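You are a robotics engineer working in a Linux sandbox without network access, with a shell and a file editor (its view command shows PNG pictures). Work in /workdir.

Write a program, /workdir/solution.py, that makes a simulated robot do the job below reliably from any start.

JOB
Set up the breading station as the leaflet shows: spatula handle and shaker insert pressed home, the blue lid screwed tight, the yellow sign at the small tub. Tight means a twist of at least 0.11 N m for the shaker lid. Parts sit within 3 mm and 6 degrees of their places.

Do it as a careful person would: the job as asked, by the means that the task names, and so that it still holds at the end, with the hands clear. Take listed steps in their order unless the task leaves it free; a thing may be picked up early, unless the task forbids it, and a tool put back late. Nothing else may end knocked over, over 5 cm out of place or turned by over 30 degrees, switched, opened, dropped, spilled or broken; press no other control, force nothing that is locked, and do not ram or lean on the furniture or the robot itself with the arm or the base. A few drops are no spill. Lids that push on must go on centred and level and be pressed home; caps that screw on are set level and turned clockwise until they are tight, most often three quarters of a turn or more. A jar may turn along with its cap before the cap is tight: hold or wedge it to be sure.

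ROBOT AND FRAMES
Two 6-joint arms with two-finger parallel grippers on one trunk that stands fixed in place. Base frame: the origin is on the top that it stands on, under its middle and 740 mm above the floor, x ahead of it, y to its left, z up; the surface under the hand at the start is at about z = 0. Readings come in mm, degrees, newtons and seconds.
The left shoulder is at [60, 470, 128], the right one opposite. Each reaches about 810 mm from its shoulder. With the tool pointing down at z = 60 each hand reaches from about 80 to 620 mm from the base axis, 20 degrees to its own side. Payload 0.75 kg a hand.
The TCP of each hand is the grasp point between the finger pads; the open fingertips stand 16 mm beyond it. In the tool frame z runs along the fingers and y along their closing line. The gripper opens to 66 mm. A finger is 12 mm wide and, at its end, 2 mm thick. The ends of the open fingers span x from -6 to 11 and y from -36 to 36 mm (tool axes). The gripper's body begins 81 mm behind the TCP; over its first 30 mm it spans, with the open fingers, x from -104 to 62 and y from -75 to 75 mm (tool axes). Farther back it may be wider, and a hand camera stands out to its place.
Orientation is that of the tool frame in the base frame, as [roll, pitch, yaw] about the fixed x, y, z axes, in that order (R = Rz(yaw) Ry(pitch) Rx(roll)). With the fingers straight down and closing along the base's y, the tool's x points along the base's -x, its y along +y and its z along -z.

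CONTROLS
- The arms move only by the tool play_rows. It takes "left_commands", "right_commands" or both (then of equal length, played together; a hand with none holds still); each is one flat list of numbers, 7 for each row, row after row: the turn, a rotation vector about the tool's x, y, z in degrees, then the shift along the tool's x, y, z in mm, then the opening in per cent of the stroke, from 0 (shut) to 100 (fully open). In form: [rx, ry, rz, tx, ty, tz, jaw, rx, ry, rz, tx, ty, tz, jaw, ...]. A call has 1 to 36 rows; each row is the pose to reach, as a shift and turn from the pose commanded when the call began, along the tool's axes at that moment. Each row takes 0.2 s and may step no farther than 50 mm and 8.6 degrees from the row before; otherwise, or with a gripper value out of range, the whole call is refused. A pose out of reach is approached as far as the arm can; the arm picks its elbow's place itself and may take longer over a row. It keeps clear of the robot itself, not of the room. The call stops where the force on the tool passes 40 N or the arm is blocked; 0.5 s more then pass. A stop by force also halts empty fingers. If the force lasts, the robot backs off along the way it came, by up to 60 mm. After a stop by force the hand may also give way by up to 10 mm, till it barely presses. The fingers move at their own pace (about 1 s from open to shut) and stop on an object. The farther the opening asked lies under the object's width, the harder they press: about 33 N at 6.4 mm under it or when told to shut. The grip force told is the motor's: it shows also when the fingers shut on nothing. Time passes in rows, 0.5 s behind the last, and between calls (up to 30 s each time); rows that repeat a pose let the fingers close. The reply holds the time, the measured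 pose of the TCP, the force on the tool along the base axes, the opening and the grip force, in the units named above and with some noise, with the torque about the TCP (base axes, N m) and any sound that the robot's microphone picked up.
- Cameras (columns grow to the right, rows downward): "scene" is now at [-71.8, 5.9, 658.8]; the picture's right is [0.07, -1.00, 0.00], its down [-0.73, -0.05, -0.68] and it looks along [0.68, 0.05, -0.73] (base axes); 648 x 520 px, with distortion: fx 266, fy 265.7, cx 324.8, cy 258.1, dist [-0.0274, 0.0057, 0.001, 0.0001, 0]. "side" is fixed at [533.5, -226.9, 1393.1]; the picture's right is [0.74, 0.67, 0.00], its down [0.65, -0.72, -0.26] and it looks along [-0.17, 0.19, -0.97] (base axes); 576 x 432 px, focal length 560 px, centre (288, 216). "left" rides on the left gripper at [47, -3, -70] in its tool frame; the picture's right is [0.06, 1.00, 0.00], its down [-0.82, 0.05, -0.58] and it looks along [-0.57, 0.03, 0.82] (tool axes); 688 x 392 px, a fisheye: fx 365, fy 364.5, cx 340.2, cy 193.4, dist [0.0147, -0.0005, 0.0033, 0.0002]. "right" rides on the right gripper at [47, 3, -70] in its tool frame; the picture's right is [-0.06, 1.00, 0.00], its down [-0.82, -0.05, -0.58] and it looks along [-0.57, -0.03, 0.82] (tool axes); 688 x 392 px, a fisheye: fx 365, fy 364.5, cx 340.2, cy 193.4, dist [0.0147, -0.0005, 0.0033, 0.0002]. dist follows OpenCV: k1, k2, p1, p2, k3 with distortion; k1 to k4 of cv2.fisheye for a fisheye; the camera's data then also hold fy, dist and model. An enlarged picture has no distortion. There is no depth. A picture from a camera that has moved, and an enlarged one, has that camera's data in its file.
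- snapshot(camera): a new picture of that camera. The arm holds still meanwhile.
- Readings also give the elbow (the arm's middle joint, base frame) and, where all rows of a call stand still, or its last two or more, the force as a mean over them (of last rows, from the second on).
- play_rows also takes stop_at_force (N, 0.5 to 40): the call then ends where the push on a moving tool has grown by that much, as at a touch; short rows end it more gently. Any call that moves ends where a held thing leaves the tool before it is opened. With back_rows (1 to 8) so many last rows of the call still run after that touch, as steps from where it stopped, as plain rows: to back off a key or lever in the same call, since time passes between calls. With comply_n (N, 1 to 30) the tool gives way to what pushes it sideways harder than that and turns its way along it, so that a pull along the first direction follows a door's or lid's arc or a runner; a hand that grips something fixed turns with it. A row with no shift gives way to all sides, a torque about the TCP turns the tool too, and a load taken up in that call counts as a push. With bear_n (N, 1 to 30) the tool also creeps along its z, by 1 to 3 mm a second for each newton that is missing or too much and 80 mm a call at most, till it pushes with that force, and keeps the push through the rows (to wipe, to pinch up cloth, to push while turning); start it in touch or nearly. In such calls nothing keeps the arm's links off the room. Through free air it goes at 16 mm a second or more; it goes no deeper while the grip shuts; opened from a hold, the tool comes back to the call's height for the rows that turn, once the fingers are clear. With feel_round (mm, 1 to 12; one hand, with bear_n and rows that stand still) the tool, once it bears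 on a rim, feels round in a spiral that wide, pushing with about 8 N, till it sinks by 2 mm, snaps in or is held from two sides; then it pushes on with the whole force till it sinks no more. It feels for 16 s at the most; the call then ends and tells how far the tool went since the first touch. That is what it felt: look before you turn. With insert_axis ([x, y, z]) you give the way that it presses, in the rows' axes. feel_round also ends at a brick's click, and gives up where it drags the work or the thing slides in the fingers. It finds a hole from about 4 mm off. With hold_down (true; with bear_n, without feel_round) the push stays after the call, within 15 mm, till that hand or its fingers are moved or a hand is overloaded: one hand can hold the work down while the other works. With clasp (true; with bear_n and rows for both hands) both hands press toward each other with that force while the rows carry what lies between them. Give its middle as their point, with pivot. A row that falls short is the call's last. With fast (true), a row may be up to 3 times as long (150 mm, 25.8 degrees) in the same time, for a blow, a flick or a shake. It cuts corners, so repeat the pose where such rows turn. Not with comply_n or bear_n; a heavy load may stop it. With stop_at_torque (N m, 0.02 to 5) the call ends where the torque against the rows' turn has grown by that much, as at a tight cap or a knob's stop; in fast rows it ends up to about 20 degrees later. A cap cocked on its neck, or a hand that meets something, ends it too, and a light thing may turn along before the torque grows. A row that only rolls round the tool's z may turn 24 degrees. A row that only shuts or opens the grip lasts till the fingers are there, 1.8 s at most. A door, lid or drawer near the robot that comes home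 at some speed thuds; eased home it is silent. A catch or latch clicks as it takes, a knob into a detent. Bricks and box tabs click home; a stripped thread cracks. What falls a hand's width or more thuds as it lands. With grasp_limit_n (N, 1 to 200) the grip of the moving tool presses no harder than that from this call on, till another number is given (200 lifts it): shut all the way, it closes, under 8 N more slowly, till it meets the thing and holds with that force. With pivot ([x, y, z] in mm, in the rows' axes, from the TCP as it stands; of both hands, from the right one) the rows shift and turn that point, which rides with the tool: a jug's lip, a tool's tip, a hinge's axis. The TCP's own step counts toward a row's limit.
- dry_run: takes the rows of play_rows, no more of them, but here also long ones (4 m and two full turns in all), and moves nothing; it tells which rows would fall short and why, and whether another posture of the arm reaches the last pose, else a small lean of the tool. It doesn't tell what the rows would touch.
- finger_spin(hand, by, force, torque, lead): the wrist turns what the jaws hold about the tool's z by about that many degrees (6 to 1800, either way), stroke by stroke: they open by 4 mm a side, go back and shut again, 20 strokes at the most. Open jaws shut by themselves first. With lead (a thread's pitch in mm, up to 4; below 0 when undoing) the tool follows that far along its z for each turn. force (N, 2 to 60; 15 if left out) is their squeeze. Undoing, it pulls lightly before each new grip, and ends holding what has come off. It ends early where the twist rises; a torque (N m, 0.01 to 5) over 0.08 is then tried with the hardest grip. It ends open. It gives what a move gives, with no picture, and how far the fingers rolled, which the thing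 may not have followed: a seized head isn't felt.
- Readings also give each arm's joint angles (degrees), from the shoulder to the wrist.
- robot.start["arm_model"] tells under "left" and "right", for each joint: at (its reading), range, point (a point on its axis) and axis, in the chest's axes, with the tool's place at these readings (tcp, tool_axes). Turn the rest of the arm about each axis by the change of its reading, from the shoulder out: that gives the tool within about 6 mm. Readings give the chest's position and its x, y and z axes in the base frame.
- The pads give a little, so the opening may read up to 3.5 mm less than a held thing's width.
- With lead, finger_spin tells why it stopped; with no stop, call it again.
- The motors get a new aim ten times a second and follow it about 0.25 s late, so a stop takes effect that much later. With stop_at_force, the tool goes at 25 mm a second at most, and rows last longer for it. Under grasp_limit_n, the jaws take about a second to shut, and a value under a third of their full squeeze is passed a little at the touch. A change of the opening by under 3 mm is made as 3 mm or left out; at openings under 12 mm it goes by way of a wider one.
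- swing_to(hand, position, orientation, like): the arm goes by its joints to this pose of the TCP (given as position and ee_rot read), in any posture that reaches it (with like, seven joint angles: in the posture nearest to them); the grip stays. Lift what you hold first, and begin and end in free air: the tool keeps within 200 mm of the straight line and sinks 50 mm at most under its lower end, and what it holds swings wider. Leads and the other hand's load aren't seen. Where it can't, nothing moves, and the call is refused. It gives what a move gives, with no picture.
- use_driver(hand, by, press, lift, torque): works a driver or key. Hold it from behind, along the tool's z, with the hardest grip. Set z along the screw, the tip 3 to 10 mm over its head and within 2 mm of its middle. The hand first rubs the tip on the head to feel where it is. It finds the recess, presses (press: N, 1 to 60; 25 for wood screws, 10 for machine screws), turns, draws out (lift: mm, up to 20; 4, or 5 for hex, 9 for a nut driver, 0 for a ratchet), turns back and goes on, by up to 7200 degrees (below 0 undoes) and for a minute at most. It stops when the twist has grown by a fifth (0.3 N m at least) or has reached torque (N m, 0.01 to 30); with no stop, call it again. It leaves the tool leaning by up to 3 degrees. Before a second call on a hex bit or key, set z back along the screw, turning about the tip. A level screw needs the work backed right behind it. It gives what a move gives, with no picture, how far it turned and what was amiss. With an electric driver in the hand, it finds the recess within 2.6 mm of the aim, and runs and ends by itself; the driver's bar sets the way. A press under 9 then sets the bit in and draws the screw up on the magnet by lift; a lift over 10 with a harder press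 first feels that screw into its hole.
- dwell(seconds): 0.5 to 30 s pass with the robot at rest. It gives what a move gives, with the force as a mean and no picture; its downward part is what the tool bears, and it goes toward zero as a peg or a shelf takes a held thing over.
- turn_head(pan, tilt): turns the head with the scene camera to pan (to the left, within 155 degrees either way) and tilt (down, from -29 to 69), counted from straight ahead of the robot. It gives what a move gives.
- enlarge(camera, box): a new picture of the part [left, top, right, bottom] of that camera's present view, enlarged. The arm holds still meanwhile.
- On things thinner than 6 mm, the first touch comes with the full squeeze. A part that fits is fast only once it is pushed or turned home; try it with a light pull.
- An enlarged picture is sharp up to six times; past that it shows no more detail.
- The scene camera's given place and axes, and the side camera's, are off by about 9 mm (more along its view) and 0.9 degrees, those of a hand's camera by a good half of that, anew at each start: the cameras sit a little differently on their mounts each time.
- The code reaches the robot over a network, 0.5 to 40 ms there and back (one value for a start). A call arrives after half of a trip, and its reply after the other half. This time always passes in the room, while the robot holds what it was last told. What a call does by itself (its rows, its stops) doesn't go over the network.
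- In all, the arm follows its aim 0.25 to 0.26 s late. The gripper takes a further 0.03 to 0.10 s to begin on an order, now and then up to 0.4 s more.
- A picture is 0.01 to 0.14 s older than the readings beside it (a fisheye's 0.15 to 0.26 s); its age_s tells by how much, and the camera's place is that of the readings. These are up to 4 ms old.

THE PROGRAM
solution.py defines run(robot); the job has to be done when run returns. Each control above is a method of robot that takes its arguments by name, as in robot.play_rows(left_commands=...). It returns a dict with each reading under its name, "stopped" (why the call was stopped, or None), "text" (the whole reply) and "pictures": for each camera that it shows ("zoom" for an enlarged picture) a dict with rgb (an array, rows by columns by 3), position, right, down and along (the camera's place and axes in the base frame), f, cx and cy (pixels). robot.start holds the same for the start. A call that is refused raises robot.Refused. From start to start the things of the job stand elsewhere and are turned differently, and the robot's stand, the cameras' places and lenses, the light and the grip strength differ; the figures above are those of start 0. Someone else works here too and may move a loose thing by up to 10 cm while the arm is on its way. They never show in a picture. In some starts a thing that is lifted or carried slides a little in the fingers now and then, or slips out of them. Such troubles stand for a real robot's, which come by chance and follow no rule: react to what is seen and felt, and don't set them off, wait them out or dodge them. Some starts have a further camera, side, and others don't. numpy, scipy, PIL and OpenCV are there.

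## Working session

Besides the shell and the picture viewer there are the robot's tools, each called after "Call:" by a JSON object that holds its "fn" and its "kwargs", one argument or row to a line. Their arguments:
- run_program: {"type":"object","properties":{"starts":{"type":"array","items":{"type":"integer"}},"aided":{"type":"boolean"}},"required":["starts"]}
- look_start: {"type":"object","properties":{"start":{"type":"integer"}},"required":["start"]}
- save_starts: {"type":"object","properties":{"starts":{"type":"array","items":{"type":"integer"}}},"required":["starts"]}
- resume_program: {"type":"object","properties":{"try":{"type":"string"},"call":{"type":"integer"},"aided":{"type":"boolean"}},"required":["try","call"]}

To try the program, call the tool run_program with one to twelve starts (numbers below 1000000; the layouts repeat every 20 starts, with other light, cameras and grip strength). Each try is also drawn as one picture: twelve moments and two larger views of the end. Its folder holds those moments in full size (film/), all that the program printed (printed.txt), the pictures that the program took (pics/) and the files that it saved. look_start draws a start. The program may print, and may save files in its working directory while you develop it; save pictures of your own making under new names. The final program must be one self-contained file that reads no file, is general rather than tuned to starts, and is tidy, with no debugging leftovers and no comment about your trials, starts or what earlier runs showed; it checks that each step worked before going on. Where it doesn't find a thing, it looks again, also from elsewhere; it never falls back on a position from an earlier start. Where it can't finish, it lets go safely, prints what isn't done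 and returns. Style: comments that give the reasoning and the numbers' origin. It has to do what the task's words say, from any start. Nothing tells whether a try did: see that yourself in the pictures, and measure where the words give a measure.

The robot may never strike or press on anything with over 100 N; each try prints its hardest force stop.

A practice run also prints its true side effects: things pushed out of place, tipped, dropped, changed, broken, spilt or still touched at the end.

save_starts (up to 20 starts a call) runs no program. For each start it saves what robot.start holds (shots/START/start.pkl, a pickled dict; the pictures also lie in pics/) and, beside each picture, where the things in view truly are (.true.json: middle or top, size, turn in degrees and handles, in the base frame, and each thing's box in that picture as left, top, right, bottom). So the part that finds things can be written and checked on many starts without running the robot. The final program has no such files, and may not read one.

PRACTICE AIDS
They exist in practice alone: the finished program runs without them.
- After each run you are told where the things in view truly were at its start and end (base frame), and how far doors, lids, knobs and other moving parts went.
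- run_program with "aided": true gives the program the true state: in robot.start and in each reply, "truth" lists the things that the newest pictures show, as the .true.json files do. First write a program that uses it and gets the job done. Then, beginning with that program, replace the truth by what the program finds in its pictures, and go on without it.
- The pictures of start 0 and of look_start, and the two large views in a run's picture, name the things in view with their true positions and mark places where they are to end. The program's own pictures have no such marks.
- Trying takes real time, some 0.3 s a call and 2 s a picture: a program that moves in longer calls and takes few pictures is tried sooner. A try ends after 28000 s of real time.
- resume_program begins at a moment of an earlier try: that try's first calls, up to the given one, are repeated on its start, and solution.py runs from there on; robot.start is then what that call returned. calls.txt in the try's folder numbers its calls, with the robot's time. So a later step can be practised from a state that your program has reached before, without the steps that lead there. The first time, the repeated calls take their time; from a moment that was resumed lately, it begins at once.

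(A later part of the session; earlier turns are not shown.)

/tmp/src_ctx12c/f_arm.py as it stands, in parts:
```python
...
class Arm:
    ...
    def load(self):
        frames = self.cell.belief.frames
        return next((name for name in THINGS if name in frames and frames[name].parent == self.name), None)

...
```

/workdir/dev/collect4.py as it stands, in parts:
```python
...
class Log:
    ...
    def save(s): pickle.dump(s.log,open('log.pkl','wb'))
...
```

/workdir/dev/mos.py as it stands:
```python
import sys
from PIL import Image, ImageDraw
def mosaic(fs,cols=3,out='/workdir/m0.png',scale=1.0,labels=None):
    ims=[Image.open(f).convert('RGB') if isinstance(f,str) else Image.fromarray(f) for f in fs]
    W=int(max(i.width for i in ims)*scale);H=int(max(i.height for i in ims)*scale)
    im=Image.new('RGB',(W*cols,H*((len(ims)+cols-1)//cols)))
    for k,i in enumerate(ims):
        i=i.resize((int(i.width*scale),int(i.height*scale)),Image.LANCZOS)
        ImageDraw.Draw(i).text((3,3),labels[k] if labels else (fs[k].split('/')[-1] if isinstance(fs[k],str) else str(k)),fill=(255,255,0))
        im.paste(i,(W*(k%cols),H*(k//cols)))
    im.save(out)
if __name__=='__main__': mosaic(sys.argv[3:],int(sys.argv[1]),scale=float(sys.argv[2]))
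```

View /workdir/runs/037_start10017/film.png

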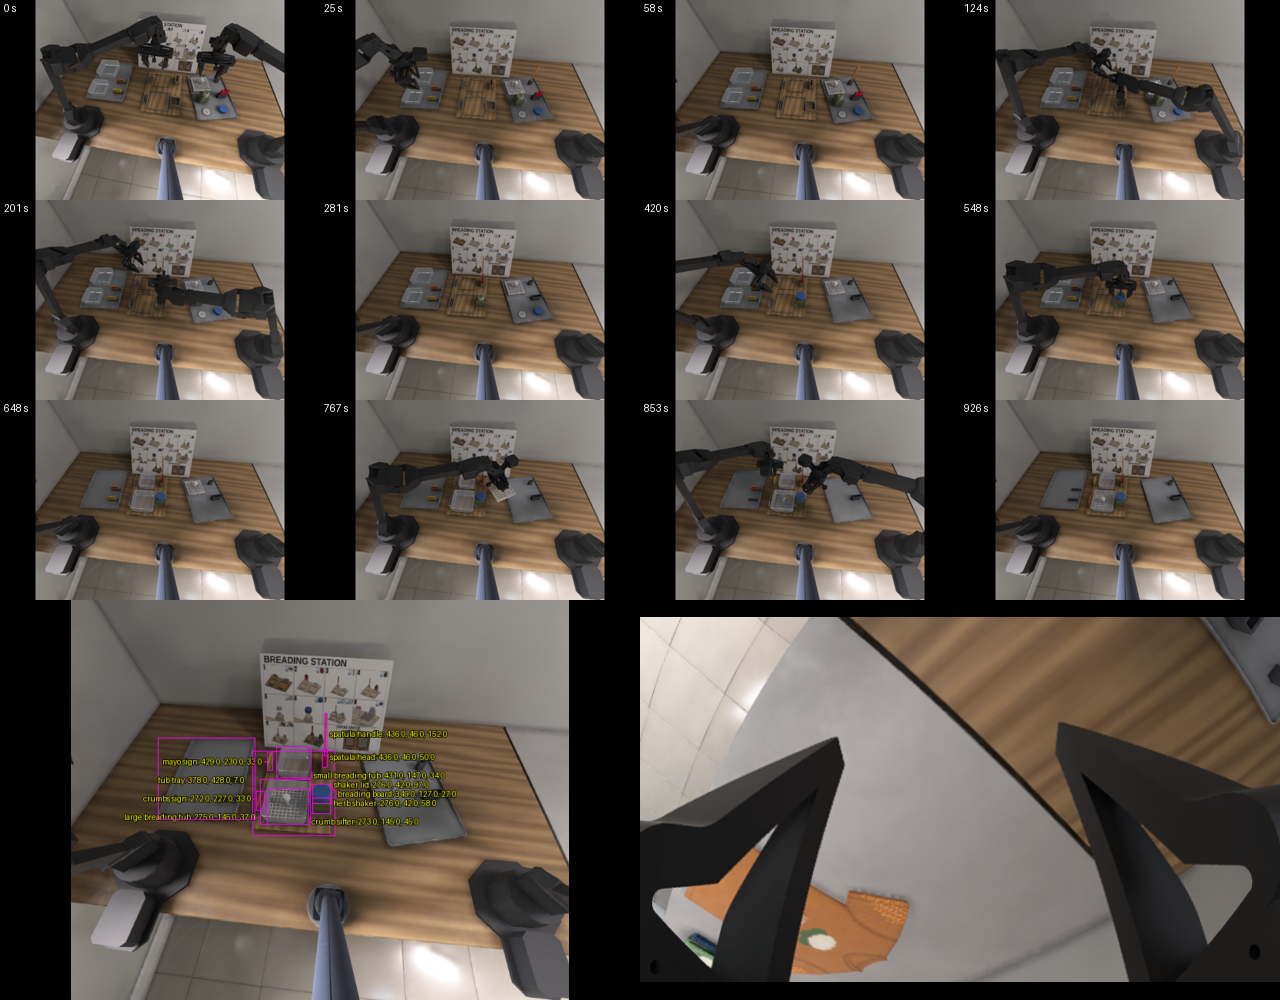

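```bash
cd /workdir; cat runs/037_start10017/printed.txt | head -30; head -90 runs/037_start10017/calls.txt | cut -c1-110; ls runs/037_start10017/pics | grep png | head -70 | tr '\n' ' '
```

```text
The station is set up.
1 1.0 s play_rows
2 5.2 s play_rows
3 6.2 s play_rows
4 10.3 s play_rows
5 11.4 s turn_head
6 12.5 s dwell
7 12.5 s snapshot
8 12.6 s snapshot
9 14.4 s enlarge
10 14.8 s snapshot
11 15.6 s enlarge
12 16.0 s snapshot
13 16.8 s enlarge
14 18.9 s snapshot
15 19.6 s enlarge
16 25.1 s play_rows
17 26.2 s dwell
18 26.2 s snapshot
19 26.7 s enlarge
20 28.7 s play_rows
21 29.8 s dwell
22 29.8 s snapshot
23 30.2 s enlarge
24 34.1 s play_rows
25 35.1 s dwell
26 35.1 s snapshot
27 35.5 s enlarge
28 38.4 s play_rows
29 42.5 s play_rows
30 43.5 s dwell
31 43.5 s snapshot
32 43.9 s enlarge
33 46.0 s play_rows
34 47.0 s dwell
35 47.0 s snapshot
36 47.4 s enlarge
37 51.1 s play_rows
38 52.1 s dwell
39 52.2 s snapshot
40 52.6 s enlarge
41 55.6 s play_rows
42 56.6 s dwell
43 56.7 s enlarge
44 56.9 s enlarge
45 57.4 s enlarge
46 57.9 s snapshot
47 61.2 s play_rows
48 62.2 s dwell
49 62.2 s enlarge
50 62.6 s snapshot
51 64.3 s play_rows
52 65.9 s play_rows
53 67.1 s play_rows
54 68.0 s play_rows
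55 69.3 s play_rows
56 71.2 s play_rows
57 72.2 s dwell
58 72.2 s enlarge
59 79.6 s play_rows
60 84.2 s play_rows
61 85.7 s play_rows
62 91.1 s play_rows
63 92.5 s play_rows
64 93.5 s dwell
65 93.5 s snapshot
66 93.8 s enlarge
67 93.9 s snapshot
68 94.3 s enlarge
69 94.8 s enlarge
70 95.0 s enlarge
71 95.3 s enlarge
72 95.4 s snapshot
73 95.9 s enlarge
74 98.8 s play_rows
75 99.7 s play_rows
76 100.8 s dwell
77 100.8 s enlarge
78 100.9 s snapshot
79 101.2 s enlarge
80 102.2 s play_rows
81 103.0 s play_rows
82 103.9 s play_rows
83 104.9 s play_rows
84 105.8 s play_rows
85 124.4 s play_rows
86 125.4 s play_rows
87 126.7 s play_rows
88 127.8 s play_rows
89 129.2 s play_rows
90 130.2 s dwell
000_left.png 000_right.png 000_scene.png 000_side.png 009_scene.png 010_scene.png 011_zoom.png 012_scene.png 013_zoom.png 014_scene.png 015_zoom.png 016_scene.png 017_zoom.png 021_left.png 022_zoom.png 025_left.png 026_zoom.png 030_left.png 031_zoom.png 037_right.png 038_zoom.png 041_right.png 042_zoom.png 046_right.png 047_zoom.png 051_zoom.png 052_zoom.png 053_zoom.png 054_scene.png 057_zoom.png 058_right.png 068_zoom.png 078_left.png 079_zoom.png 080_right.png 081_zoom.png 082_zoom.png 083_zoom.png 084_zoom.png 085_right.png 086_zoom.png 091_zoom.png 092_right.png 093_zoom.png 107_zoom.png 108_zoom.png 109_right.png 110_zoom.png 118_zoom.png 119_zoom.png 120_zoom.png 121_scene.png 124_zoom.png 125_right.png 132_zoom.png 141_left.png 142_zoom.png 143_right.png 144_zoom.png 149_zoom.png 150_right.png 151_zoom.png 164_zoom.png 165_zoom.png 166_right.png 167_zoom.png 174_zoom.png 175_zoom.png 176_zoom.png 177_scene.png 
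```

```bash
cd /workdir; cat runs/037_start10018/printed.txt | head; cat runs/037_start10002/printed.txt | head -20; ls runs/037_start10018/film
```

```text
The station is set up.
the lid and its place are not both to be seen
no hand can bring the lid to its place
no hand can bring the lid to its place
The station is set up.
00_0s.png
01_25s.png
02_66s.png
03_119s.png
04_186s.png
05_273s.png
06_368s.png
07_488s.png
08_599s.png
09_706s.png
10_799s.png
11_860s.png
```

```bash
cd /workdir; P=runs/037_start10017/pics; ls $P | grep scene.png | head -14 | tr '\n' ' '; python3 dev/mos.py 3 0.8 $P/016_scene.png $P/054_scene.png runs/037_start10017/film/03_*.png $P/121_scene.png $P/177_scene.png runs/037_start10017/film/04_*.png; sed -n 85,125p runs/037_start10017/calls.txt
```

```text
000_scene.png 009_scene.png 010_scene.png 012_scene.png 014_scene.png 016_scene.png 054_scene.png 121_scene.png 177_scene.png 223_scene.png 288_scene.png 421_scene.png 462_scene.png 494_scene.png 85 124.4 s play_rows
86 125.4 s play_rows
87 126.7 s play_rows
88 127.8 s play_rows
89 129.2 s play_rows
90 130.2 s dwell
91 130.3 s enlarge
92 130.5 s enlarge
93 130.6 s snapshot
94 130.9 s enlarge
95 136.9 s play_rows
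96 138.1 s play_rows
97 143.2 s play_rows
98 146.8 s play_rows
99 147.8 s dwell
100 147.9 s enlarge
101 148.2 s enlarge
102 148.6 s enlarge
103 149.1 s snapshot
104 153.0 s play_rows
105 154.0 s dwell
106 154.0 s enlarge
107 154.3 s snapshot
108 156.3 s play_rows
109 157.8 s play_rows
110 159.2 s play_rows
111 161.0 s play_rows
112 162.0 s dwell
113 162.0 s enlarge
114 169.2 s play_rows
115 174.1 s play_rows
116 175.0 s play_rows
117 180.2 s play_rows
118 181.5 s play_rows
119 182.6 s dwell
120 182.6 s snapshot
121 182.8 s enlarge
122 183.0 s snapshot
123 183.3 s enlarge
124 184.9 s play_rows
125 186.4 s play_rows
```

View /workdir/m0.png

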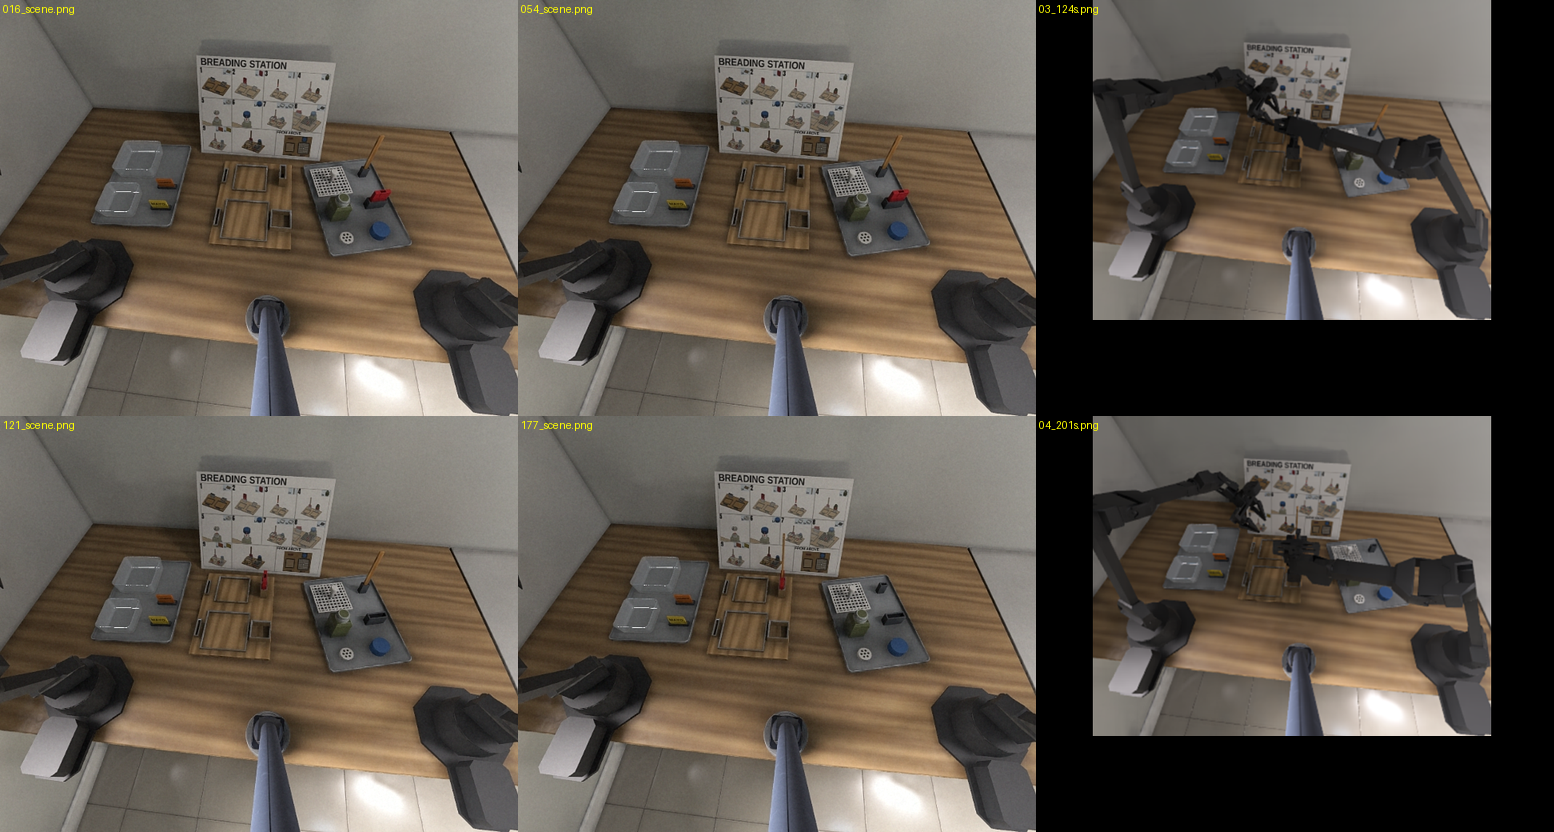

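```bash
cd /workdir; P=runs/037_start10017/pics; python3 dev/mos.py 4 0.55 $P/053_zoom.png $P/058_right.png $P/078_left.png $P/080_right.png $P/082_zoom.png $P/083_zoom.png $P/084_zoom.png $P/085_right.png $P/091_zoom.png $P/092_right.png $P/107_zoom.png $P/109_right.png; for n in 053_zoom 082_zoom 083_zoom 084_zoom 091_zoom 107_zoom; do python3 -c "
import json;d=json.load(open('$P/$n.json'));print('$n',{k:d[k] for k in d if k in('camera','position','box','f','time')})"; done
```

```text
053_zoom {'position': [-84.6, 6.5, 643.2], 'f': 1158.0}
082_zoom {'position': [-84.6, 6.5, 643.2], 'f': 1029.3}
083_zoom {'position': [-84.6, 6.5, 643.2], 'f': 726.5}
084_zoom {'position': [-84.6, 6.5, 643.2], 'f': 1835.7}
091_zoom {'position': [-84.6, 6.5, 643.2], 'f': 1835.7}
107_zoom {'position': [-84.6, 6.5, 643.2], 'f': 1043.3}
```

View /workdir/m0.png

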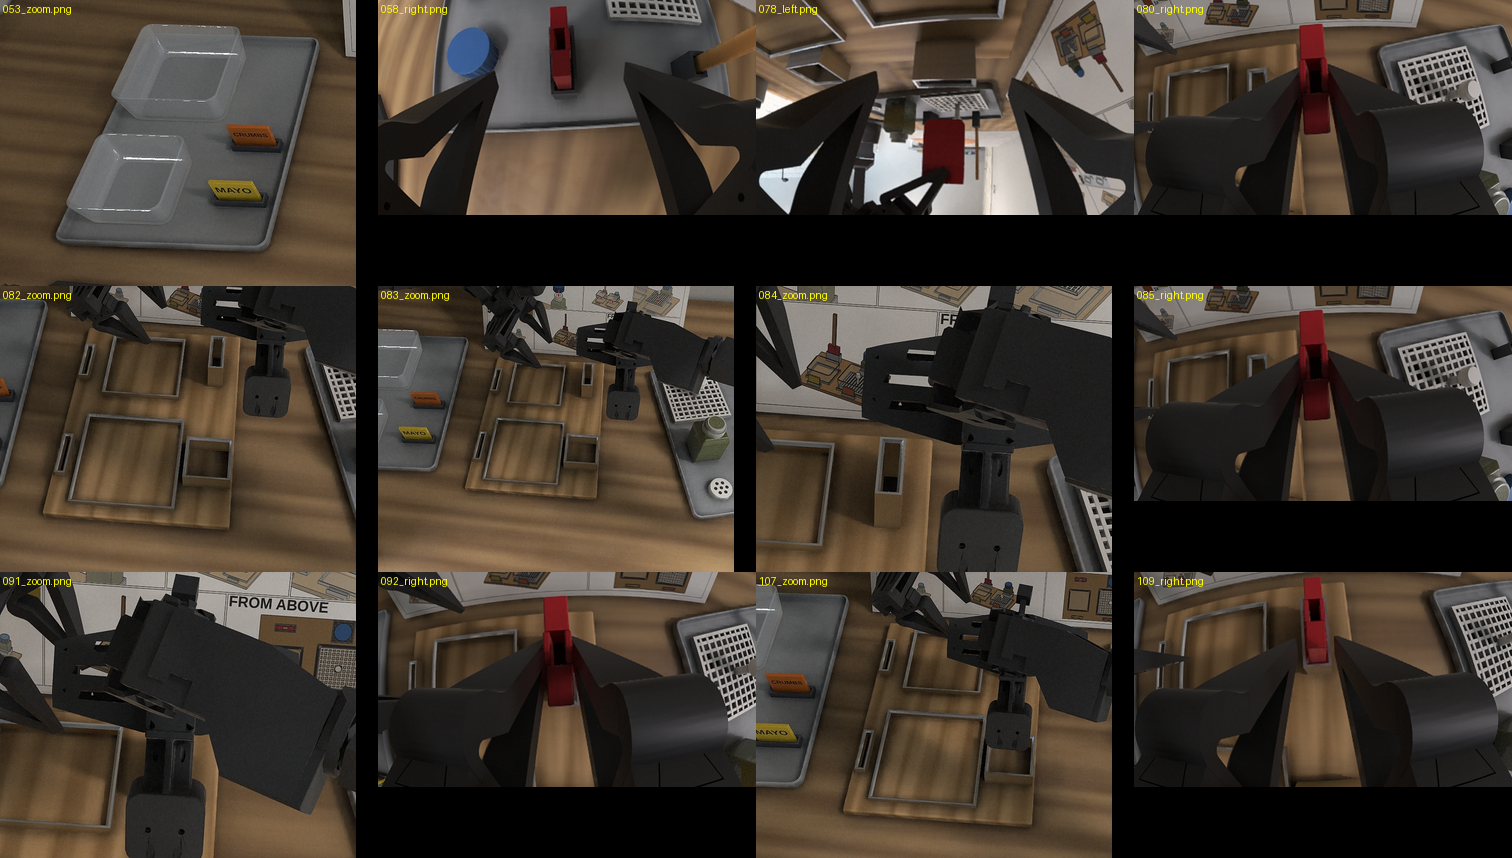

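Call:
{"fn": "run_program", "kwargs": {
  "starts": [11001,11004,11006,11007,11008,11014,11015,11016,11002,11009,11011,11018],
  "aided": false
}}

```text
start 11001: the program ran to its end; ended at 815 s after 612 calls; force stops 0; side effects: none; picture: runs/038_start11001/film.png
truly, at the start (base frame, mm): breading board middle [373.0, 67.0, 27.0], turned -90.0 degrees; small breading tub middle [271.0, 406.0, 26.0], turned -76.0 degrees; mayo sign middle [290.0, 288.0, 25.0], turned -76.0 degrees; large breading tub middle [433.0, 436.0, 29.0], turned -76.0 degrees; crumbs sign middle [368.0, 307.0, 25.0], turned -76.0 degrees; crumb sifter middle [411.0, -214.0, 33.0], turned -73.0 degrees; spatula head middle [343.0, -348.0, 42.0], turned -73.0 degrees; herb shaker middle [291.0, -231.0, 50.0], turned -73.0 degrees; spatula handle middle [462.0, -319.0, 89.0], turned -73.0 degrees; shaker insert middle [213.0, -260.0, 10.0], turned -73.0 degrees; shaker lid middle [248.0, -354.0, 17.0], turned -73.0 degrees; utensil tray middle [343.0, -283.0, 22.0], turned -73.0 degrees; breading station leaflet middle [623.0, 67.0, 133.0], turned -90.0 degrees; tub tray middle [369.0, 384.0, 7.0], turned -76.0 degrees
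truly, at the end (base frame, mm): breading board middle [373.0, 67.0, 27.0], turned -90.0 degrees; small breading tub middle [355.0, 149.0, 34.0], turned -90.0 degrees; mayo sign middle [271.0, 149.0, 33.0], turned -90.0 degrees; large breading tub middle [355.0, -8.0, 37.0], turned -90.0 degrees; crumbs sign middle [272.0, -7.0, 33.0], turned -90.0 degrees; crumb sifter middle [354.0, -7.0, 45.0], turned -90.0 degrees; spatula head middle [456.0, 153.0, 50.0], turned -90.0 degrees; herb shaker middle [456.0, -7.0, 58.0], turned -90.0 degrees; spatula handle middle [456.0, 153.0, 152.0], turned -89.0 degrees; shaker insert middle [456.0, -7.0, 101.0], turned -168.0 degrees; shaker lid middle [456.0, -7.0, 97.0], turned -17.0 degrees; tub tray middle [369.0, 384.0, 7.0], turned -76.0 degrees
The station is set up.

start 11004: the program ran to its end; ended at 846 s after 648 calls; force stops 0; side effects: none; picture: runs/038_start11004/film.png
truly, at the start (base frame, mm): breading board middle [373.0, 67.0, 27.0], turned -90.0 degrees; small breading tub middle [305.0, 472.0, 26.0], turned -91.0 degrees; mayo sign middle [293.0, 352.0, 25.0], turned -91.0 degrees; large breading tub middle [470.0, 458.0, 29.0], turned -91.0 degrees; crumbs sign middle [373.0, 350.0, 25.0], turned -91.0 degrees; crumb sifter middle [435.0, -218.0, 33.0], turned -87.0 degrees; spatula head middle [336.0, -330.0, 42.0], turned -87.0 degrees; herb shaker middle [314.0, -204.0, 50.0], turned -87.0 degrees; spatula handle middle [458.0, -332.0, 89.0], turned -87.0 degrees; shaker insert middle [231.0, -214.0, 10.0], turned -87.0 degrees; shaker lid middle [243.0, -313.0, 17.0], turned -87.0 degrees; utensil tray middle [352.0, -267.0, 22.0], turned -87.0 degrees; breading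 station leaflet middle [623.0, 67.0, 133.0], turned -90.0 degrees; tub tray middle [394.0, 425.0, 7.0], turned -91.0 degrees
truly, at the end (base frame, mm): breading board middle [373.0, 67.0, 27.0], turned -90.0 degrees; small breading tub middle [355.0, 149.0, 34.0], turned -90.0 degrees; mayo sign middle [271.0, 150.0, 33.0], turned -90.0 degrees; large breading tub middle [355.0, -7.0, 37.0], turned -90.0 degrees; crumbs sign middle [272.0, -7.0, 33.0], turned -90.0 degrees; crumb sifter middle [354.0, -6.0, 45.0], turned -90.0 degrees; spatula head middle [456.0, 153.0, 50.0], turned -90.0 degrees; herb shaker middle [456.0, -7.0, 58.0], turned -90.0 degrees; spatula handle middle [456.0, 153.0, 152.0], turned -89.0 degrees; shaker insert middle [456.0, -7.0, 101.0], turned -166.0 degrees; shaker lid middle [456.0, -7.0, 97.0], turned -76.0 degrees; tub tray middle [394.0, 425.0, 7.0], turned -91.0 degrees
The station is set up.

start 11006: the program ran to its end; ended at 822 s after 610 calls; force stops 0; side effects: none; picture: runs/038_start11006/film.png
truly, at the start (base frame, mm): breading board middle [373.0, 67.0, 27.0], turned -90.0 degrees; small breading tub middle [261.0, 453.0, 26.0], turned -80.0 degrees; mayo sign middle [271.0, 333.0, 25.0], turned -80.0 degrees; large breading tub middle [425.0, 471.0, 29.0], turned -80.0 degrees; crumbs sign middle [350.0, 346.0, 25.0], turned -80.0 degrees; crumb sifter middle [443.0, -217.0, 33.0], turned -84.0 degrees; spatula head middle [350.0, -334.0, 42.0], turned -84.0 degrees; herb shaker middle [322.0, -209.0, 50.0], turned -84.0 degrees; spatula handle middle [473.0, -329.0, 89.0], turned -84.0 degrees; shaker insert middle [240.0, -223.0, 10.0], turned -84.0 degrees; shaker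 lid middle [256.0, -322.0, 17.0], turned -84.0 degrees; utensil tray middle [364.0, -270.0, 22.0], turned -84.0 degrees; breading station leaflet middle [623.0, 67.0, 133.0], turned -90.0 degrees; tub tray middle [357.0, 424.0, 7.0], turned -80.0 degrees
truly, at the end (base frame, mm): breading board middle [373.0, 67.0, 27.0], turned -90.0 degrees; small breading tub middle [355.0, 148.0, 34.0], turned -90.0 degrees; mayo sign middle [271.0, 149.0, 33.0], turned -90.0 degrees; large breading tub middle [354.0, -7.0, 37.0], turned -90.0 degrees; crumbs sign middle [271.0, -7.0, 33.0], turned -90.0 degrees; crumb sifter middle [353.0, -9.0, 45.0], turned -90.0 degrees; spatula head middle [456.0, 151.0, 50.0], turned -90.0 degrees; herb shaker middle [455.0, -7.0, 58.0], turned -90.0 degrees; spatula handle middle [456.0, 151.0, 152.0], turned -89.0 degrees; shaker insert middle [455.0, -7.0, 101.0], turned 103.0 degrees; shaker lid middle [455.0, -7.0, 97.0], turned -15.0 degrees; tub tray middle [357.0, 423.0, 7.0], turned -80.0 degrees
The station is set up.

start 11007: the program ran to its end; ended at 907 s after 636 calls; force stops 0; side effects: none; picture: runs/038_start11007/film.png
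truly, at the start (base frame, mm): breading board middle [373.0, 67.0, 27.0], turned -90.0 degrees; small breading tub middle [283.0, 436.0, 26.0], turned -67.0 degrees; mayo sign middle [320.0, 321.0, 25.0], turned -67.0 degrees; large breading tub middle [439.0, 490.0, 29.0], turned -67.0 degrees; crumbs sign middle [394.0, 352.0, 25.0], turned -67.0 degrees; crumb sifter middle [443.0, -212.0, 33.0], turned -82.0 degrees; spatula head middle [353.0, -332.0, 42.0], turned -82.0 degrees; herb shaker middle [321.0, -208.0, 50.0], turned -82.0 degrees; spatula handle middle [475.0, -324.0, 89.0], turned -82.0 degrees; shaker insert middle [240.0, -224.0, 10.0], turned -82.0 degrees; shaker lid middle [259.0, -323.0, 17.0], turned -82.0 degrees; utensil tray middle [364.0, -268.0, 22.0], turned -82.0 degrees; breading station leaflet middle [630.0, 76.0, 133.0], turned -89.0 degrees; tub tray middle [383.0, 429.0, 7.0], turned -67.0 degrees
truly, at the end (base frame, mm): breading board middle [374.0, 67.0, 27.0], turned -90.0 degrees; small breading tub middle [356.0, 148.0, 34.0], turned -90.0 degrees; mayo sign middle [273.0, 149.0, 33.0], turned -91.0 degrees; large breading tub middle [355.0, -8.0, 37.0], turned -90.0 degrees; crumbs sign middle [272.0, -6.0, 33.0], turned -90.0 degrees; crumb sifter middle [355.0, -6.0, 45.0], turned -90.0 degrees; spatula head middle [457.0, 151.0, 50.0], turned -90.0 degrees; herb shaker middle [457.0, -8.0, 58.0], turned -90.0 degrees; spatula handle middle [457.0, 151.0, 152.0], turned -90.0 degrees; shaker insert middle [457.0, -8.0, 101.0], turned 149.0 degrees; shaker lid middle [457.0, -8.0, 97.0], turned -165.0 degrees; tub tray middle [383.0, 429.0, 7.0], turned -67.0 degrees
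The station is set up.

start 11008: the program ran to its end; ended at 829 s after 609 calls; force stops 0; side effects: none; picture: runs/038_start11008/film.png
truly, at the start (base frame, mm): breading board middle [373.0, 67.0, 27.0], turned -90.0 degrees; small breading tub middle [275.0, 436.0, 26.0], turned -84.0 degrees; mayo sign middle [277.0, 316.0, 25.0], turned -84.0 degrees; large breading tub middle [440.0, 443.0, 29.0], turned -84.0 degrees; crumbs sign middle [357.0, 324.0, 25.0], turned -84.0 degrees; crumb sifter middle [415.0, -215.0, 33.0], turned -72.0 degrees; spatula head middle [348.0, -349.0, 42.0], turned -72.0 degrees; herb shaker middle [295.0, -233.0, 50.0], turned -72.0 degrees; spatula handle middle [467.0, -319.0, 89.0], turned -72.0 degrees; shaker insert middle [217.0, -263.0, 10.0], turned -72.0 degrees; shaker lid middle [254.0, -356.0, 17.0], turned -72.0 degrees; utensil tray middle [348.0, -284.0, 22.0], turned -72.0 degrees; breading station leaflet middle [623.0, 67.0, 133.0], turned -90.0 degrees; tub tray middle [369.0, 401.0, 7.0], turned -84.0 degrees
truly, at the end (base frame, mm): breading board middle [373.0, 67.0, 27.0], turned -90.0 degrees; small breading tub middle [354.0, 149.0, 34.0], turned -90.0 degrees; mayo sign middle [271.0, 150.0, 33.0], turned -90.0 degrees; large breading tub middle [355.0, -7.0, 37.0], turned -90.0 degrees; crumbs sign middle [270.0, -6.0, 33.0], turned -90.0 degrees; crumb sifter middle [354.0, -6.0, 45.0], turned -90.0 degrees; spatula head middle [456.0, 152.0, 50.0], turned -90.0 degrees; herb shaker middle [456.0, -6.0, 58.0], turned -90.0 degrees; spatula handle middle [456.0, 152.0, 152.0], turned -89.0 degrees; shaker insert middle [456.0, -6.0, 101.0], turned 101.0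 degrees; shaker lid middle [456.0, -6.0, 97.0], turned -16.0 degrees; tub tray middle [369.0, 401.0, 7.0], turned -84.0 degrees
The station is set up.

start 11014: the program ran to its end; ended at 817 s after 598 calls; force stops 0; side effects: none; picture: runs/038_start11014/film.png
truly, at the start (base frame, mm): breading board middle [373.0, 67.0, 27.0], turned -90.0 degrees; small breading tub middle [254.0, 404.0, 26.0], turned -80.0 degrees; mayo sign middle [265.0, 284.0, 25.0], turned -80.0 degrees; large breading tub middle [418.0, 423.0, 29.0], turned -80.0 degrees; crumbs sign middle [344.0, 298.0, 25.0], turned -80.0 degrees; crumb sifter middle [439.0, -197.0, 33.0], turned -76.0 degrees; spatula head middle [364.0, -327.0, 42.0], turned -76.0 degrees; herb shaker middle [318.0, -208.0, 50.0], turned -76.0 degrees; spatula handle middle [484.0, -304.0, 89.0], turned -76.0 degrees; shaker insert middle [239.0, -233.0, 10.0], turned -76.0 degrees; shaker lid middle [269.0, -328.0, 17.0], turned -76.0 degrees; utensil tray middle [368.0, -262.0, 22.0], turned -76.0 degrees; breading station leaflet middle [631.0, 55.0, 133.0], turned -89.0 degrees; tub tray middle [350.0, 375.0, 7.0], turned -80.0 degrees
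truly, at the end (base frame, mm): breading board middle [373.0, 67.0, 27.0], turned -90.0 degrees; small breading tub middle [355.0, 150.0, 34.0], turned -90.0 degrees; mayo sign middle [272.0, 149.0, 33.0], turned -90.0 degrees; large breading tub middle [355.0, -8.0, 37.0], turned -90.0 degrees; crumbs sign middle [271.0, -6.0, 33.0], turned -90.0 degrees; crumb sifter middle [354.0, -7.0, 45.0], turned -90.0 degrees; spatula head middle [456.0, 152.0, 50.0], turned -90.0 degrees; herb shaker middle [456.0, -8.0, 58.0], turned -90.0 degrees; spatula handle middle [456.0, 152.0, 152.0], turned -88.0 degrees; shaker insert middle [456.0, -8.0, 101.0], turned -167.0 degrees; shaker lid middle [456.0, -8.0, 97.0], turned -150.0 degrees; tub tray middle [350.0, 375.0, 7.0], turned -80.0 degrees
the sifter is not where it was
The station is set up.

start 11015: the program ran to its end; ended at 828 s after 641 calls; force stops 0; side effects: none; picture: runs/038_start11015/film.png
truly, at the start (base frame, mm): breading board middle [373.0, 17.0, 27.0], turned -90.0 degrees; small breading tub middle [266.0, 373.0, 26.0], turned -66.0 degrees; mayo sign middle [307.0, 259.0, 25.0], turned -66.0 degrees; large breading tub middle [421.0, 431.0, 29.0], turned -66.0 degrees; crumbs sign middle [379.0, 292.0, 25.0], turned -66.0 degrees; crumb sifter middle [433.0, -272.0, 33.0], turned -75.0 degrees; spatula head middle [360.0, -402.0, 42.0], turned -75.0 degrees; herb shaker middle [312.0, -284.0, 50.0], turned -75.0 degrees; spatula handle middle [480.0, -378.0, 89.0], turned -75.0 degrees; shaker insert middle [233.0, -310.0, 10.0], turned -75.0 degrees; shaker lid middle [265.0, -405.0, 17.0], turned -75.0 degrees; utensil tray middle [363.0, -337.0, 22.0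], turned -75.0 degrees; breading station leaflet middle [619.0, 48.0, 133.0], turned -88.0 degrees; tub tray middle [367.0, 368.0, 7.0], turned -66.0 degrees
truly, at the end (base frame, mm): breading board middle [373.0, 17.0, 27.0], turned -90.0 degrees; small breading tub middle [353.0, 100.0, 34.0], turned -90.0 degrees; mayo sign middle [271.0, 99.0, 33.0], turned -90.0 degrees; large breading tub middle [354.0, -57.0, 37.0], turned -90.0 degrees; crumbs sign middle [271.0, -57.0, 33.0], turned -90.0 degrees; crumb sifter middle [354.0, -57.0, 45.0], turned -90.0 degrees; spatula head middle [456.0, 102.0, 50.0], turned -90.0 degrees; herb shaker middle [456.0, -57.0, 58.0], turned -90.0 degrees; spatula handle middle [456.0, 102.0, 152.0], turned -90.0 degrees; shaker insert middle [456.0, -57.0, 101.0], turned 148.0 degrees; shaker lid middle [456.0, -57.0, 97.0], turned -28.0 degrees; tub tray middle [367.0, 369.0, 7.0], turned -66.0 degrees; utensil tray middle [363.0, -337.0, 22.0], turned -75.0 degrees
The station is set up.

start 11016: the program ran to its end; ended at 859 s after 637 calls; force stops 0; side effects: none; picture: runs/038_start11016/film.png
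truly, at the start (base frame, mm): breading board middle [373.0, 67.0, 27.0], turned -90.0 degrees; small breading tub middle [264.0, 420.0, 26.0], turned -82.0 degrees; mayo sign middle [270.0, 300.0, 25.0], turned -82.0 degrees; large breading tub middle [429.0, 432.0, 29.0], turned -82.0 degrees; crumbs sign middle [349.0, 310.0, 25.0], turned -82.0 degrees; crumb sifter middle [443.0, -216.0, 33.0], turned -67.0 degrees; spatula head middle [388.0, -356.0, 42.0], turned -67.0 degrees; herb shaker middle [325.0, -245.0, 50.0], turned -67.0 degrees; spatula handle middle [504.0, -315.0, 89.0], turned -67.0 degrees; shaker insert middle [250.0, -282.0, 10.0], turned -67.0 degrees; shaker lid middle [295.0, -372.0, 17.0], turned -67.0 degrees; utensil tray middle [383.0, -291.0, 22.0], turned -67.0 degrees; breading station leaflet middle [625.0, 73.0, 133.0], turned -89.0 degrees; tub tray middle [359.0, 387.0, 7.0], turned -82.0 degrees
truly, at the end (base frame, mm): breading board middle [373.0, 67.0, 27.0], turned -90.0 degrees; small breading tub middle [353.0, 150.0, 34.0], turned -90.0 degrees; mayo sign middle [272.0, 149.0, 33.0], turned -90.0 degrees; large breading tub middle [354.0, -6.0, 37.0], turned -90.0 degrees; crumbs sign middle [270.0, -7.0, 33.0], turned -90.0 degrees; crumb sifter middle [353.0, -7.0, 45.0], turned -90.0 degrees; spatula head middle [456.0, 152.0, 50.0], turned -90.0 degrees; herb shaker middle [455.0, -7.0, 58.0], turned -90.0 degrees; spatula handle middle [456.0, 152.0, 152.0], turned -89.0 degrees; shaker insert middle [455.0, -7.0, 101.0], turned 91.0 degrees; shaker lid middle [455.0, -7.0, 97.0], turned -53.0 degrees; tub tray middle [359.0, 388.0, 7.0], turned -82.0 degrees
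the sifter does not sit right
The station is set up.

start 11002: the program ran to its end; ended at 902 s after 661 calls; force stops 0; side effects: none; picture: runs/038_start11002/film.png
truly, at the start (base frame, mm): breading board middle [373.0, 67.0, 27.0], turned -90.0 degrees; small breading tub middle [271.0, 441.0, 26.0], turned -79.0 degrees; mayo sign middle [284.0, 321.0, 25.0], turned -79.0 degrees; large breading tub middle [435.0, 462.0, 29.0], turned -79.0 degrees; crumbs sign middle [363.0, 336.0, 25.0], turned -79.0 degrees; crumb sifter middle [443.0, -200.0, 33.0], turned -81.0 degrees; spatula head middle [356.0, -322.0, 42.0], turned -81.0 degrees; herb shaker middle [321.0, -199.0, 50.0], turned -81.0 degrees; spatula handle middle [478.0, -310.0, 89.0], turned -81.0 degrees; shaker insert middle [240.0, -217.0, 10.0], turned -81.0 degrees; shaker lid middle [262.0, -315.0, 17.0], turned -81.0 degrees; utensil tray middle [366.0, -257.0, 22.0], turned -81.0 degrees; breading station leaflet middle [623.0, 67.0, 133.0], turned -90.0 degrees; tub tray middle [368.0, 414.0, 7.0], turned -79.0 degrees
truly, at the end (base frame, mm): breading board middle [374.0, 66.0, 27.0], turned -90.0 degrees; small breading tub middle [356.0, 148.0, 34.0], turned -90.0 degrees; mayo sign middle [273.0, 148.0, 33.0], turned -90.0 degrees; large breading tub middle [356.0, -9.0, 37.0], turned -90.0 degrees; crumbs sign middle [272.0, -8.0, 33.0], turned -89.0 degrees; crumb sifter middle [355.0, -9.0, 45.0], turned -90.0 degrees; spatula head middle [457.0, 151.0, 50.0], turned -90.0 degrees; herb shaker middle [458.0, -8.0, 58.0], turned -90.0 degrees; spatula handle middle [457.0, 151.0, 152.0], turned -89.0 degrees; shaker insert middle [458.0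, -8.0, 101.0], turned -168.0 degrees; shaker lid middle [458.0, -8.0, 97.0], turned -16.0 degrees; tub tray middle [368.0, 414.0, 7.0], turned -79.0 degrees
the large tub did not go in
The station is set up.

start 11009: the program ran to its end; ended at 955 s after 694 calls; force stops 0; side effects: none; picture: runs/038_start11009/film.png
truly, at the start (base frame, mm): breading board middle [373.0, -33.0, 27.0], turned -90.0 degrees; small breading tub middle [242.0, 334.0, 26.0], turned -75.0 degrees; mayo sign middle [264.0, 216.0, 25.0], turned -75.0 degrees; large breading tub middle [404.0, 369.0, 29.0], turned -75.0 degrees; crumbs sign middle [341.0, 237.0, 25.0], turned -75.0 degrees; crumb sifter middle [432.0, -290.0, 33.0], turned -83.0 degrees; spatula head middle [340.0, -409.0, 42.0], turned -83.0 degrees; herb shaker middle [310.0, -284.0, 50.0], turned -83.0 degrees; spatula handle middle [462.0, -402.0, 89.0], turned -83.0 degrees; shaker insert middle [228.0, -299.0, 10.0], turned -83.0 degrees; shaker lid middle [246.0, -398.0, 17.0], turned -83.0 degrees; utensil tray middle [353.0, -345.0, 22.0], turned -83.0 degrees; breading station leaflet middle [634.0, -24.0, 133.0], turned -90.0 degrees; tub tray middle [341.0, 315.0, 7.0], turned -75.0 degrees
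truly, at the end (base frame, mm): breading board middle [375.0, -33.0, 27.0], turned -91.0 degrees; small breading tub middle [358.0, 48.0, 34.0], turned -91.0 degrees; mayo sign middle [274.0, 50.0, 33.0], turned -90.0 degrees; large breading tub middle [356.0, -108.0, 37.0], turned -91.0 degrees; crumbs sign middle [272.0, -106.0, 33.0], turned -91.0 degrees; crumb sifter middle [357.0, -107.0, 45.0], turned -91.0 degrees; spatula head middle [458.0, 51.0, 50.0], turned -91.0 degrees; herb shaker middle [457.0, -109.0, 58.0], turned -91.0 degrees; spatula handle middle [458.0, 51.0, 152.0], turned -91.0 degrees; shaker insert middle [457.0, -109.0, 101.0], turned 0.0 degrees; shaker lid middle [457.0, -109.0, 97.0], turned -31.0 degrees; utensil tray middle [353.0, -345.0, 22.0], turned -83.0 degrees; tub tray middle [341.0, 315.0, 7.0], turned -74.0 degrees
the spatula handle did not snap home
the sifter is not where it was
the yellow sign has slid in the fingers
The station is set up.

start 11011: the program ran to its end; ended at 852 s after 626 calls; force stops 0; side effects: none; picture: runs/038_start11011/film.png
truly, at the start (base frame, mm): breading board middle [373.0, -33.0, 27.0], turned -90.0 degrees; small breading tub middle [244.0, 320.0, 26.0], turned -77.0 degrees; mayo sign middle [262.0, 201.0, 25.0], turned -77.0 degrees; large breading tub middle [407.0, 348.0, 29.0], turned -77.0 degrees; crumbs sign middle [340.0, 220.0, 25.0], turned -77.0 degrees; crumb sifter middle [423.0, -297.0, 33.0], turned -79.0 degrees; spatula head middle [339.0, -422.0, 42.0], turned -79.0 degrees; herb shaker middle [301.0, -300.0, 50.0], turned -79.0 degrees; spatula handle middle [461.0, -407.0, 89.0], turned -79.0 degrees; shaker insert middle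 [220.0, -320.0, 10.0], turned -79.0 degrees; shaker lid middle [245.0, -417.0, 17.0], turned -79.0 degrees; utensil tray middle [348.0, -357.0, 22.0], turned -79.0 degrees; tub tray middle [342.0, 297.0, 7.0], turned -77.0 degrees; breading station leaflet middle [629.0, -28.0, 133.0], turned -91.0 degrees
truly, at the end (base frame, mm): breading board middle [373.0, -33.0, 27.0], turned -90.0 degrees; small breading tub middle [355.0, 48.0, 34.0], turned -90.0 degrees; mayo sign middle [271.0, 50.0, 33.0], turned -91.0 degrees; large breading tub middle [354.0, -107.0, 37.0], turned -90.0 degrees; crumbs sign middle [270.0, -106.0, 33.0], turned -90.0 degrees; crumb sifter middle [354.0, -106.0, 45.0], turned -90.0 degrees; spatula head middle [456.0, 51.0, 50.0], turned -90.0 degrees; herb shaker middle [455.0, -107.0, 58.0], turned -90.0 degrees; spatula handle middle [456.0, 51.0, 152.0], turned -90.0 degrees; shaker insert middle [455.0, -107.0, 101.0], turned -171.0 degrees; shaker lid middle [455.0, -107.0, 97.0], turned -14.0 degrees; utensil tray middle [348.0, -357.0, 22.0], turned -79.0 degrees; tub tray middle [342.0, 298.0, 7.0], turned -77.0 degrees
the insert is not where it was
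The station is set up.

start 11018: the program ran to its end; ended at 863 s after 614 calls; force stops 0; side effects: none; picture: runs/038_start11018/film.png
truly, at the start (base frame, mm): breading board middle [373.0, 117.0, 27.0], turned -90.0 degrees; small breading tub middle [247.0, 488.0, 26.0], turned -78.0 degrees; mayo sign middle [262.0, 368.0, 25.0], turned -78.0 degrees; large breading tub middle [411.0, 512.0, 29.0], turned -78.0 degrees; crumbs sign middle [340.0, 385.0, 25.0], turned -78.0 degrees; crumb sifter middle [439.0, -139.0, 33.0], turned -79.0 degrees; spatula head middle [357.0, -264.0, 42.0], turned -79.0 degrees; herb shaker middle [318.0, -142.0, 50.0], turned -79.0 degrees; spatula handle middle [478.0, -248.0, 89.0], turned -79.0 degrees; shaker insert middle [237.0, -163.0, 10.0], turned -79.0 degrees; shaker lid middle [262.0, -260.0, 17.0], turned -79.0 degrees; utensil tray middle [364.0, -199.0, 22.0], turned -79.0 degrees; breading station leaflet middle [624.0, 105.0, 133.0], turned -90.0 degrees; tub tray middle [345.0, 462.0, 7.0], turned -78.0 degrees
truly, at the end (base frame, mm): breading board middle [373.0, 117.0, 27.0], turned -90.0 degrees; small breading tub middle [354.0, 200.0, 34.0], turned -90.0 degrees; mayo sign middle [272.0, 199.0, 33.0], turned -90.0 degrees; large breading tub middle [355.0, 44.0, 37.0], turned -90.0 degrees; crumbs sign middle [269.0, 44.0, 33.0], turned -90.0 degrees; crumb sifter middle [354.0, 44.0, 45.0], turned -90.0 degrees; spatula head middle [456.0, 202.0, 50.0], turned -90.0 degrees; herb shaker middle [456.0, 43.0, 58.0], turned -90.0 degrees; spatula handle middle [456.0, 202.0, 152.0], turned -88.0 degrees; shaker insert middle [456.0, 43.0, 101.0], turned 15.0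 degrees; shaker lid middle [456.0, 43.0, 97.0], turned 0.0 degrees; tub tray middle [344.0, 462.0, 7.0], turned -78.0 degrees
The station is set up.
```

```bash
cd /workdir; echo ----; grep -n -i -E "tight|torque" solution.py | head -50
```

```text
----
3:The readings of the arms are some millimetres and degrees off, and the fits are tighter than that. So the program keeps
1602:    return [(cost + tight(), arm, grasp) for cost, arm, grasp, tight in itertools.islice(roomy, count)]
1605:def tightness(room):
1654:        """All ways to hold a thing at a pose and rise above it, as (strain, arm, grasp, tightness)."""
1666:                tight = functools.cache(functools.partial(self.tightness_of, arm, grasp, postures, opening, obstacles))
1669:                out.append((strain + grasp.cost / 2 + 1.5 * again, arm, grasp, tight))
1672:    def tightness_of(self, arm, grasp, postures, opening, obstacles):
1675:        return tightness(min(self.room(arm, *state, obstacles) for state in zip(postures, (opening, STROKE, opening))))
1733:            return price + tightness(gap - 3)
2585:        The square holder keeps the shaker from turning along. The lid is tight when two strokes in a row end on the twist."""
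2596:            stopped = arm.follow(stations[1:], 6.0 if stiff else 11.0, touching=True, stop_at_torque=TWISTS[stiff])
2600:            tight, stiff, turned = stiff and "torque" in str(stopped) and went < 30, "torque" in str(stopped), turned + went
2606:            if tight or not seen or turned > 900 or (stopped and not stiff):
2613:        if not tight or self.height("lid") > SEATS["lid"].loose / 2:
2614:            raise Trouble("the lid is not screwed down tight")
```

```bash
cd /workdir; F=""; for s in 11001 11004 11006 11007 11008 11014 11015 11016 11002 11009 11011 11018; do f=$(ls runs/038_start$s/film/11_*.png); python3 -c "
from PIL import Image
im=Image.open('$f'); w,h=im.size
im.crop((int(w*0.25),int(h*0.08),int(w*0.75),int(h*0.66))).resize((480,446),Image.LANCZOS).save('/tmp/end_$s.png')"; F="$F /tmp/end_$s.png"; done; python3 dev/mos.py 4 0.8 $F
```

```text
(no output)
```

View /workdir/m0.png

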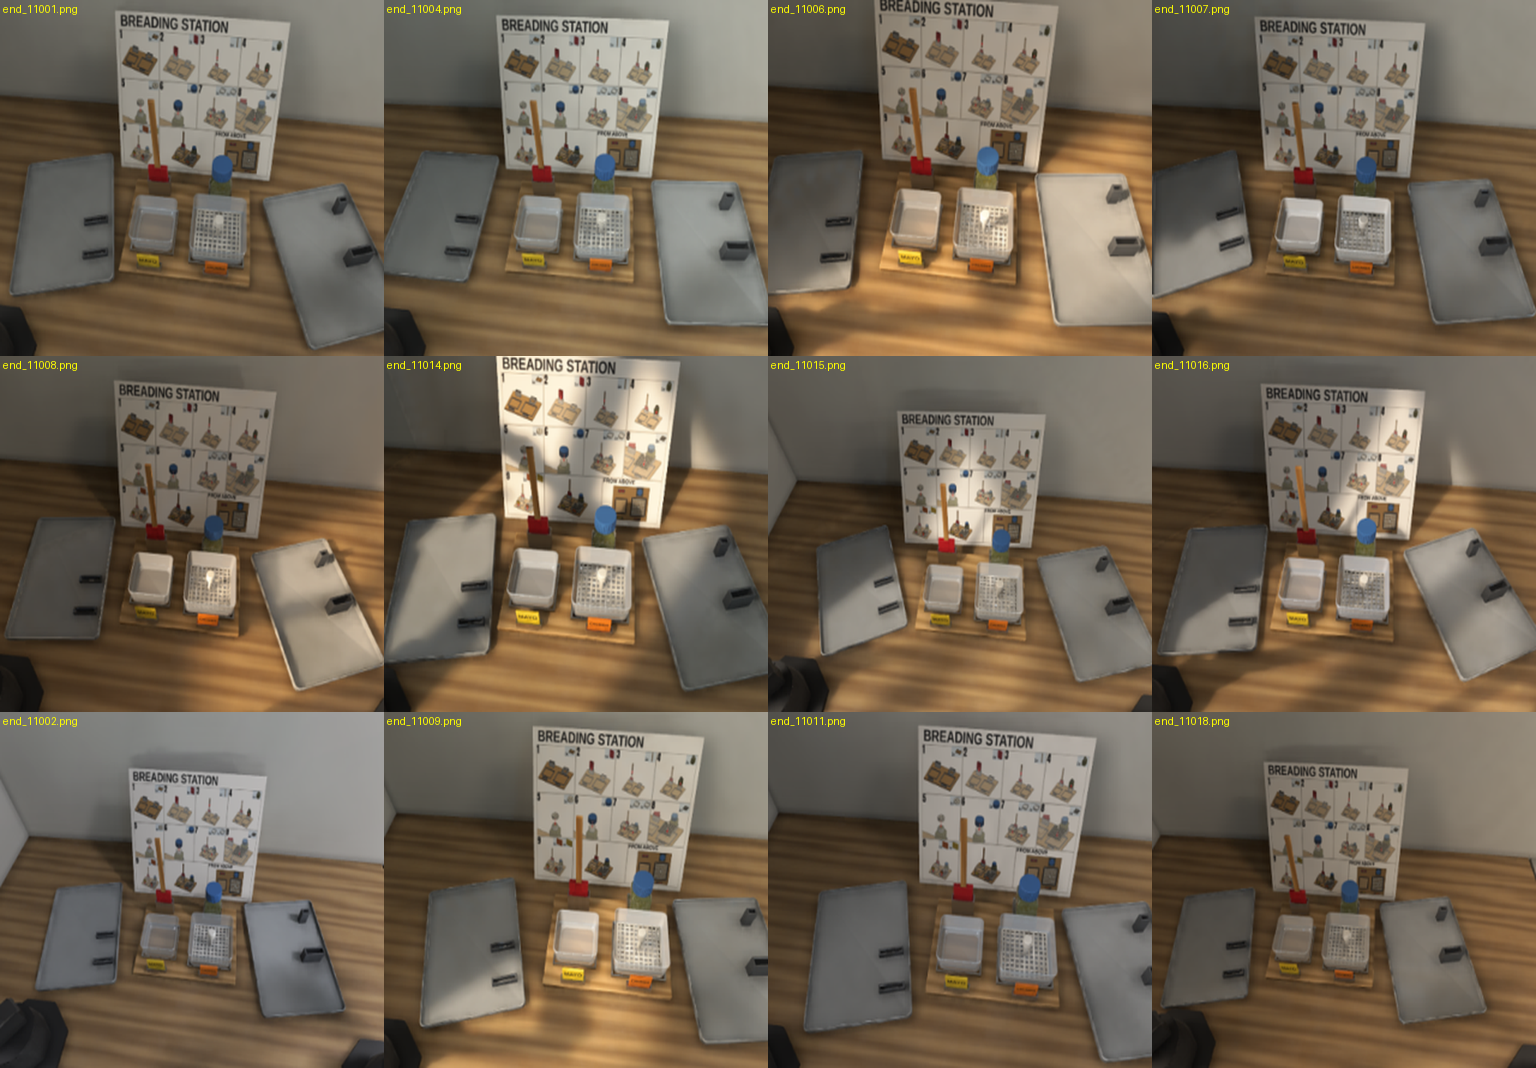

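```bash
cd /workdir; cmp solution.py runs/038_start11018/solution.py && echo "unchanged since last run"; grep -n "^TWISTS" -B2 solution.py; grep -n -E "open\(|np\.load|imread|pickle|truth|DBG" solution.py | head
```

```text
unchanged since last run
2221-LEAD = 4.0  # mm that the lid sinks in a turn
2222-# N m at which a stroke stops, and the slow one that checks it: well over the 0.11 asked, and under the 0.33 at which the pads slip.
2223:TWISTS = (0.16, 0.2)
```

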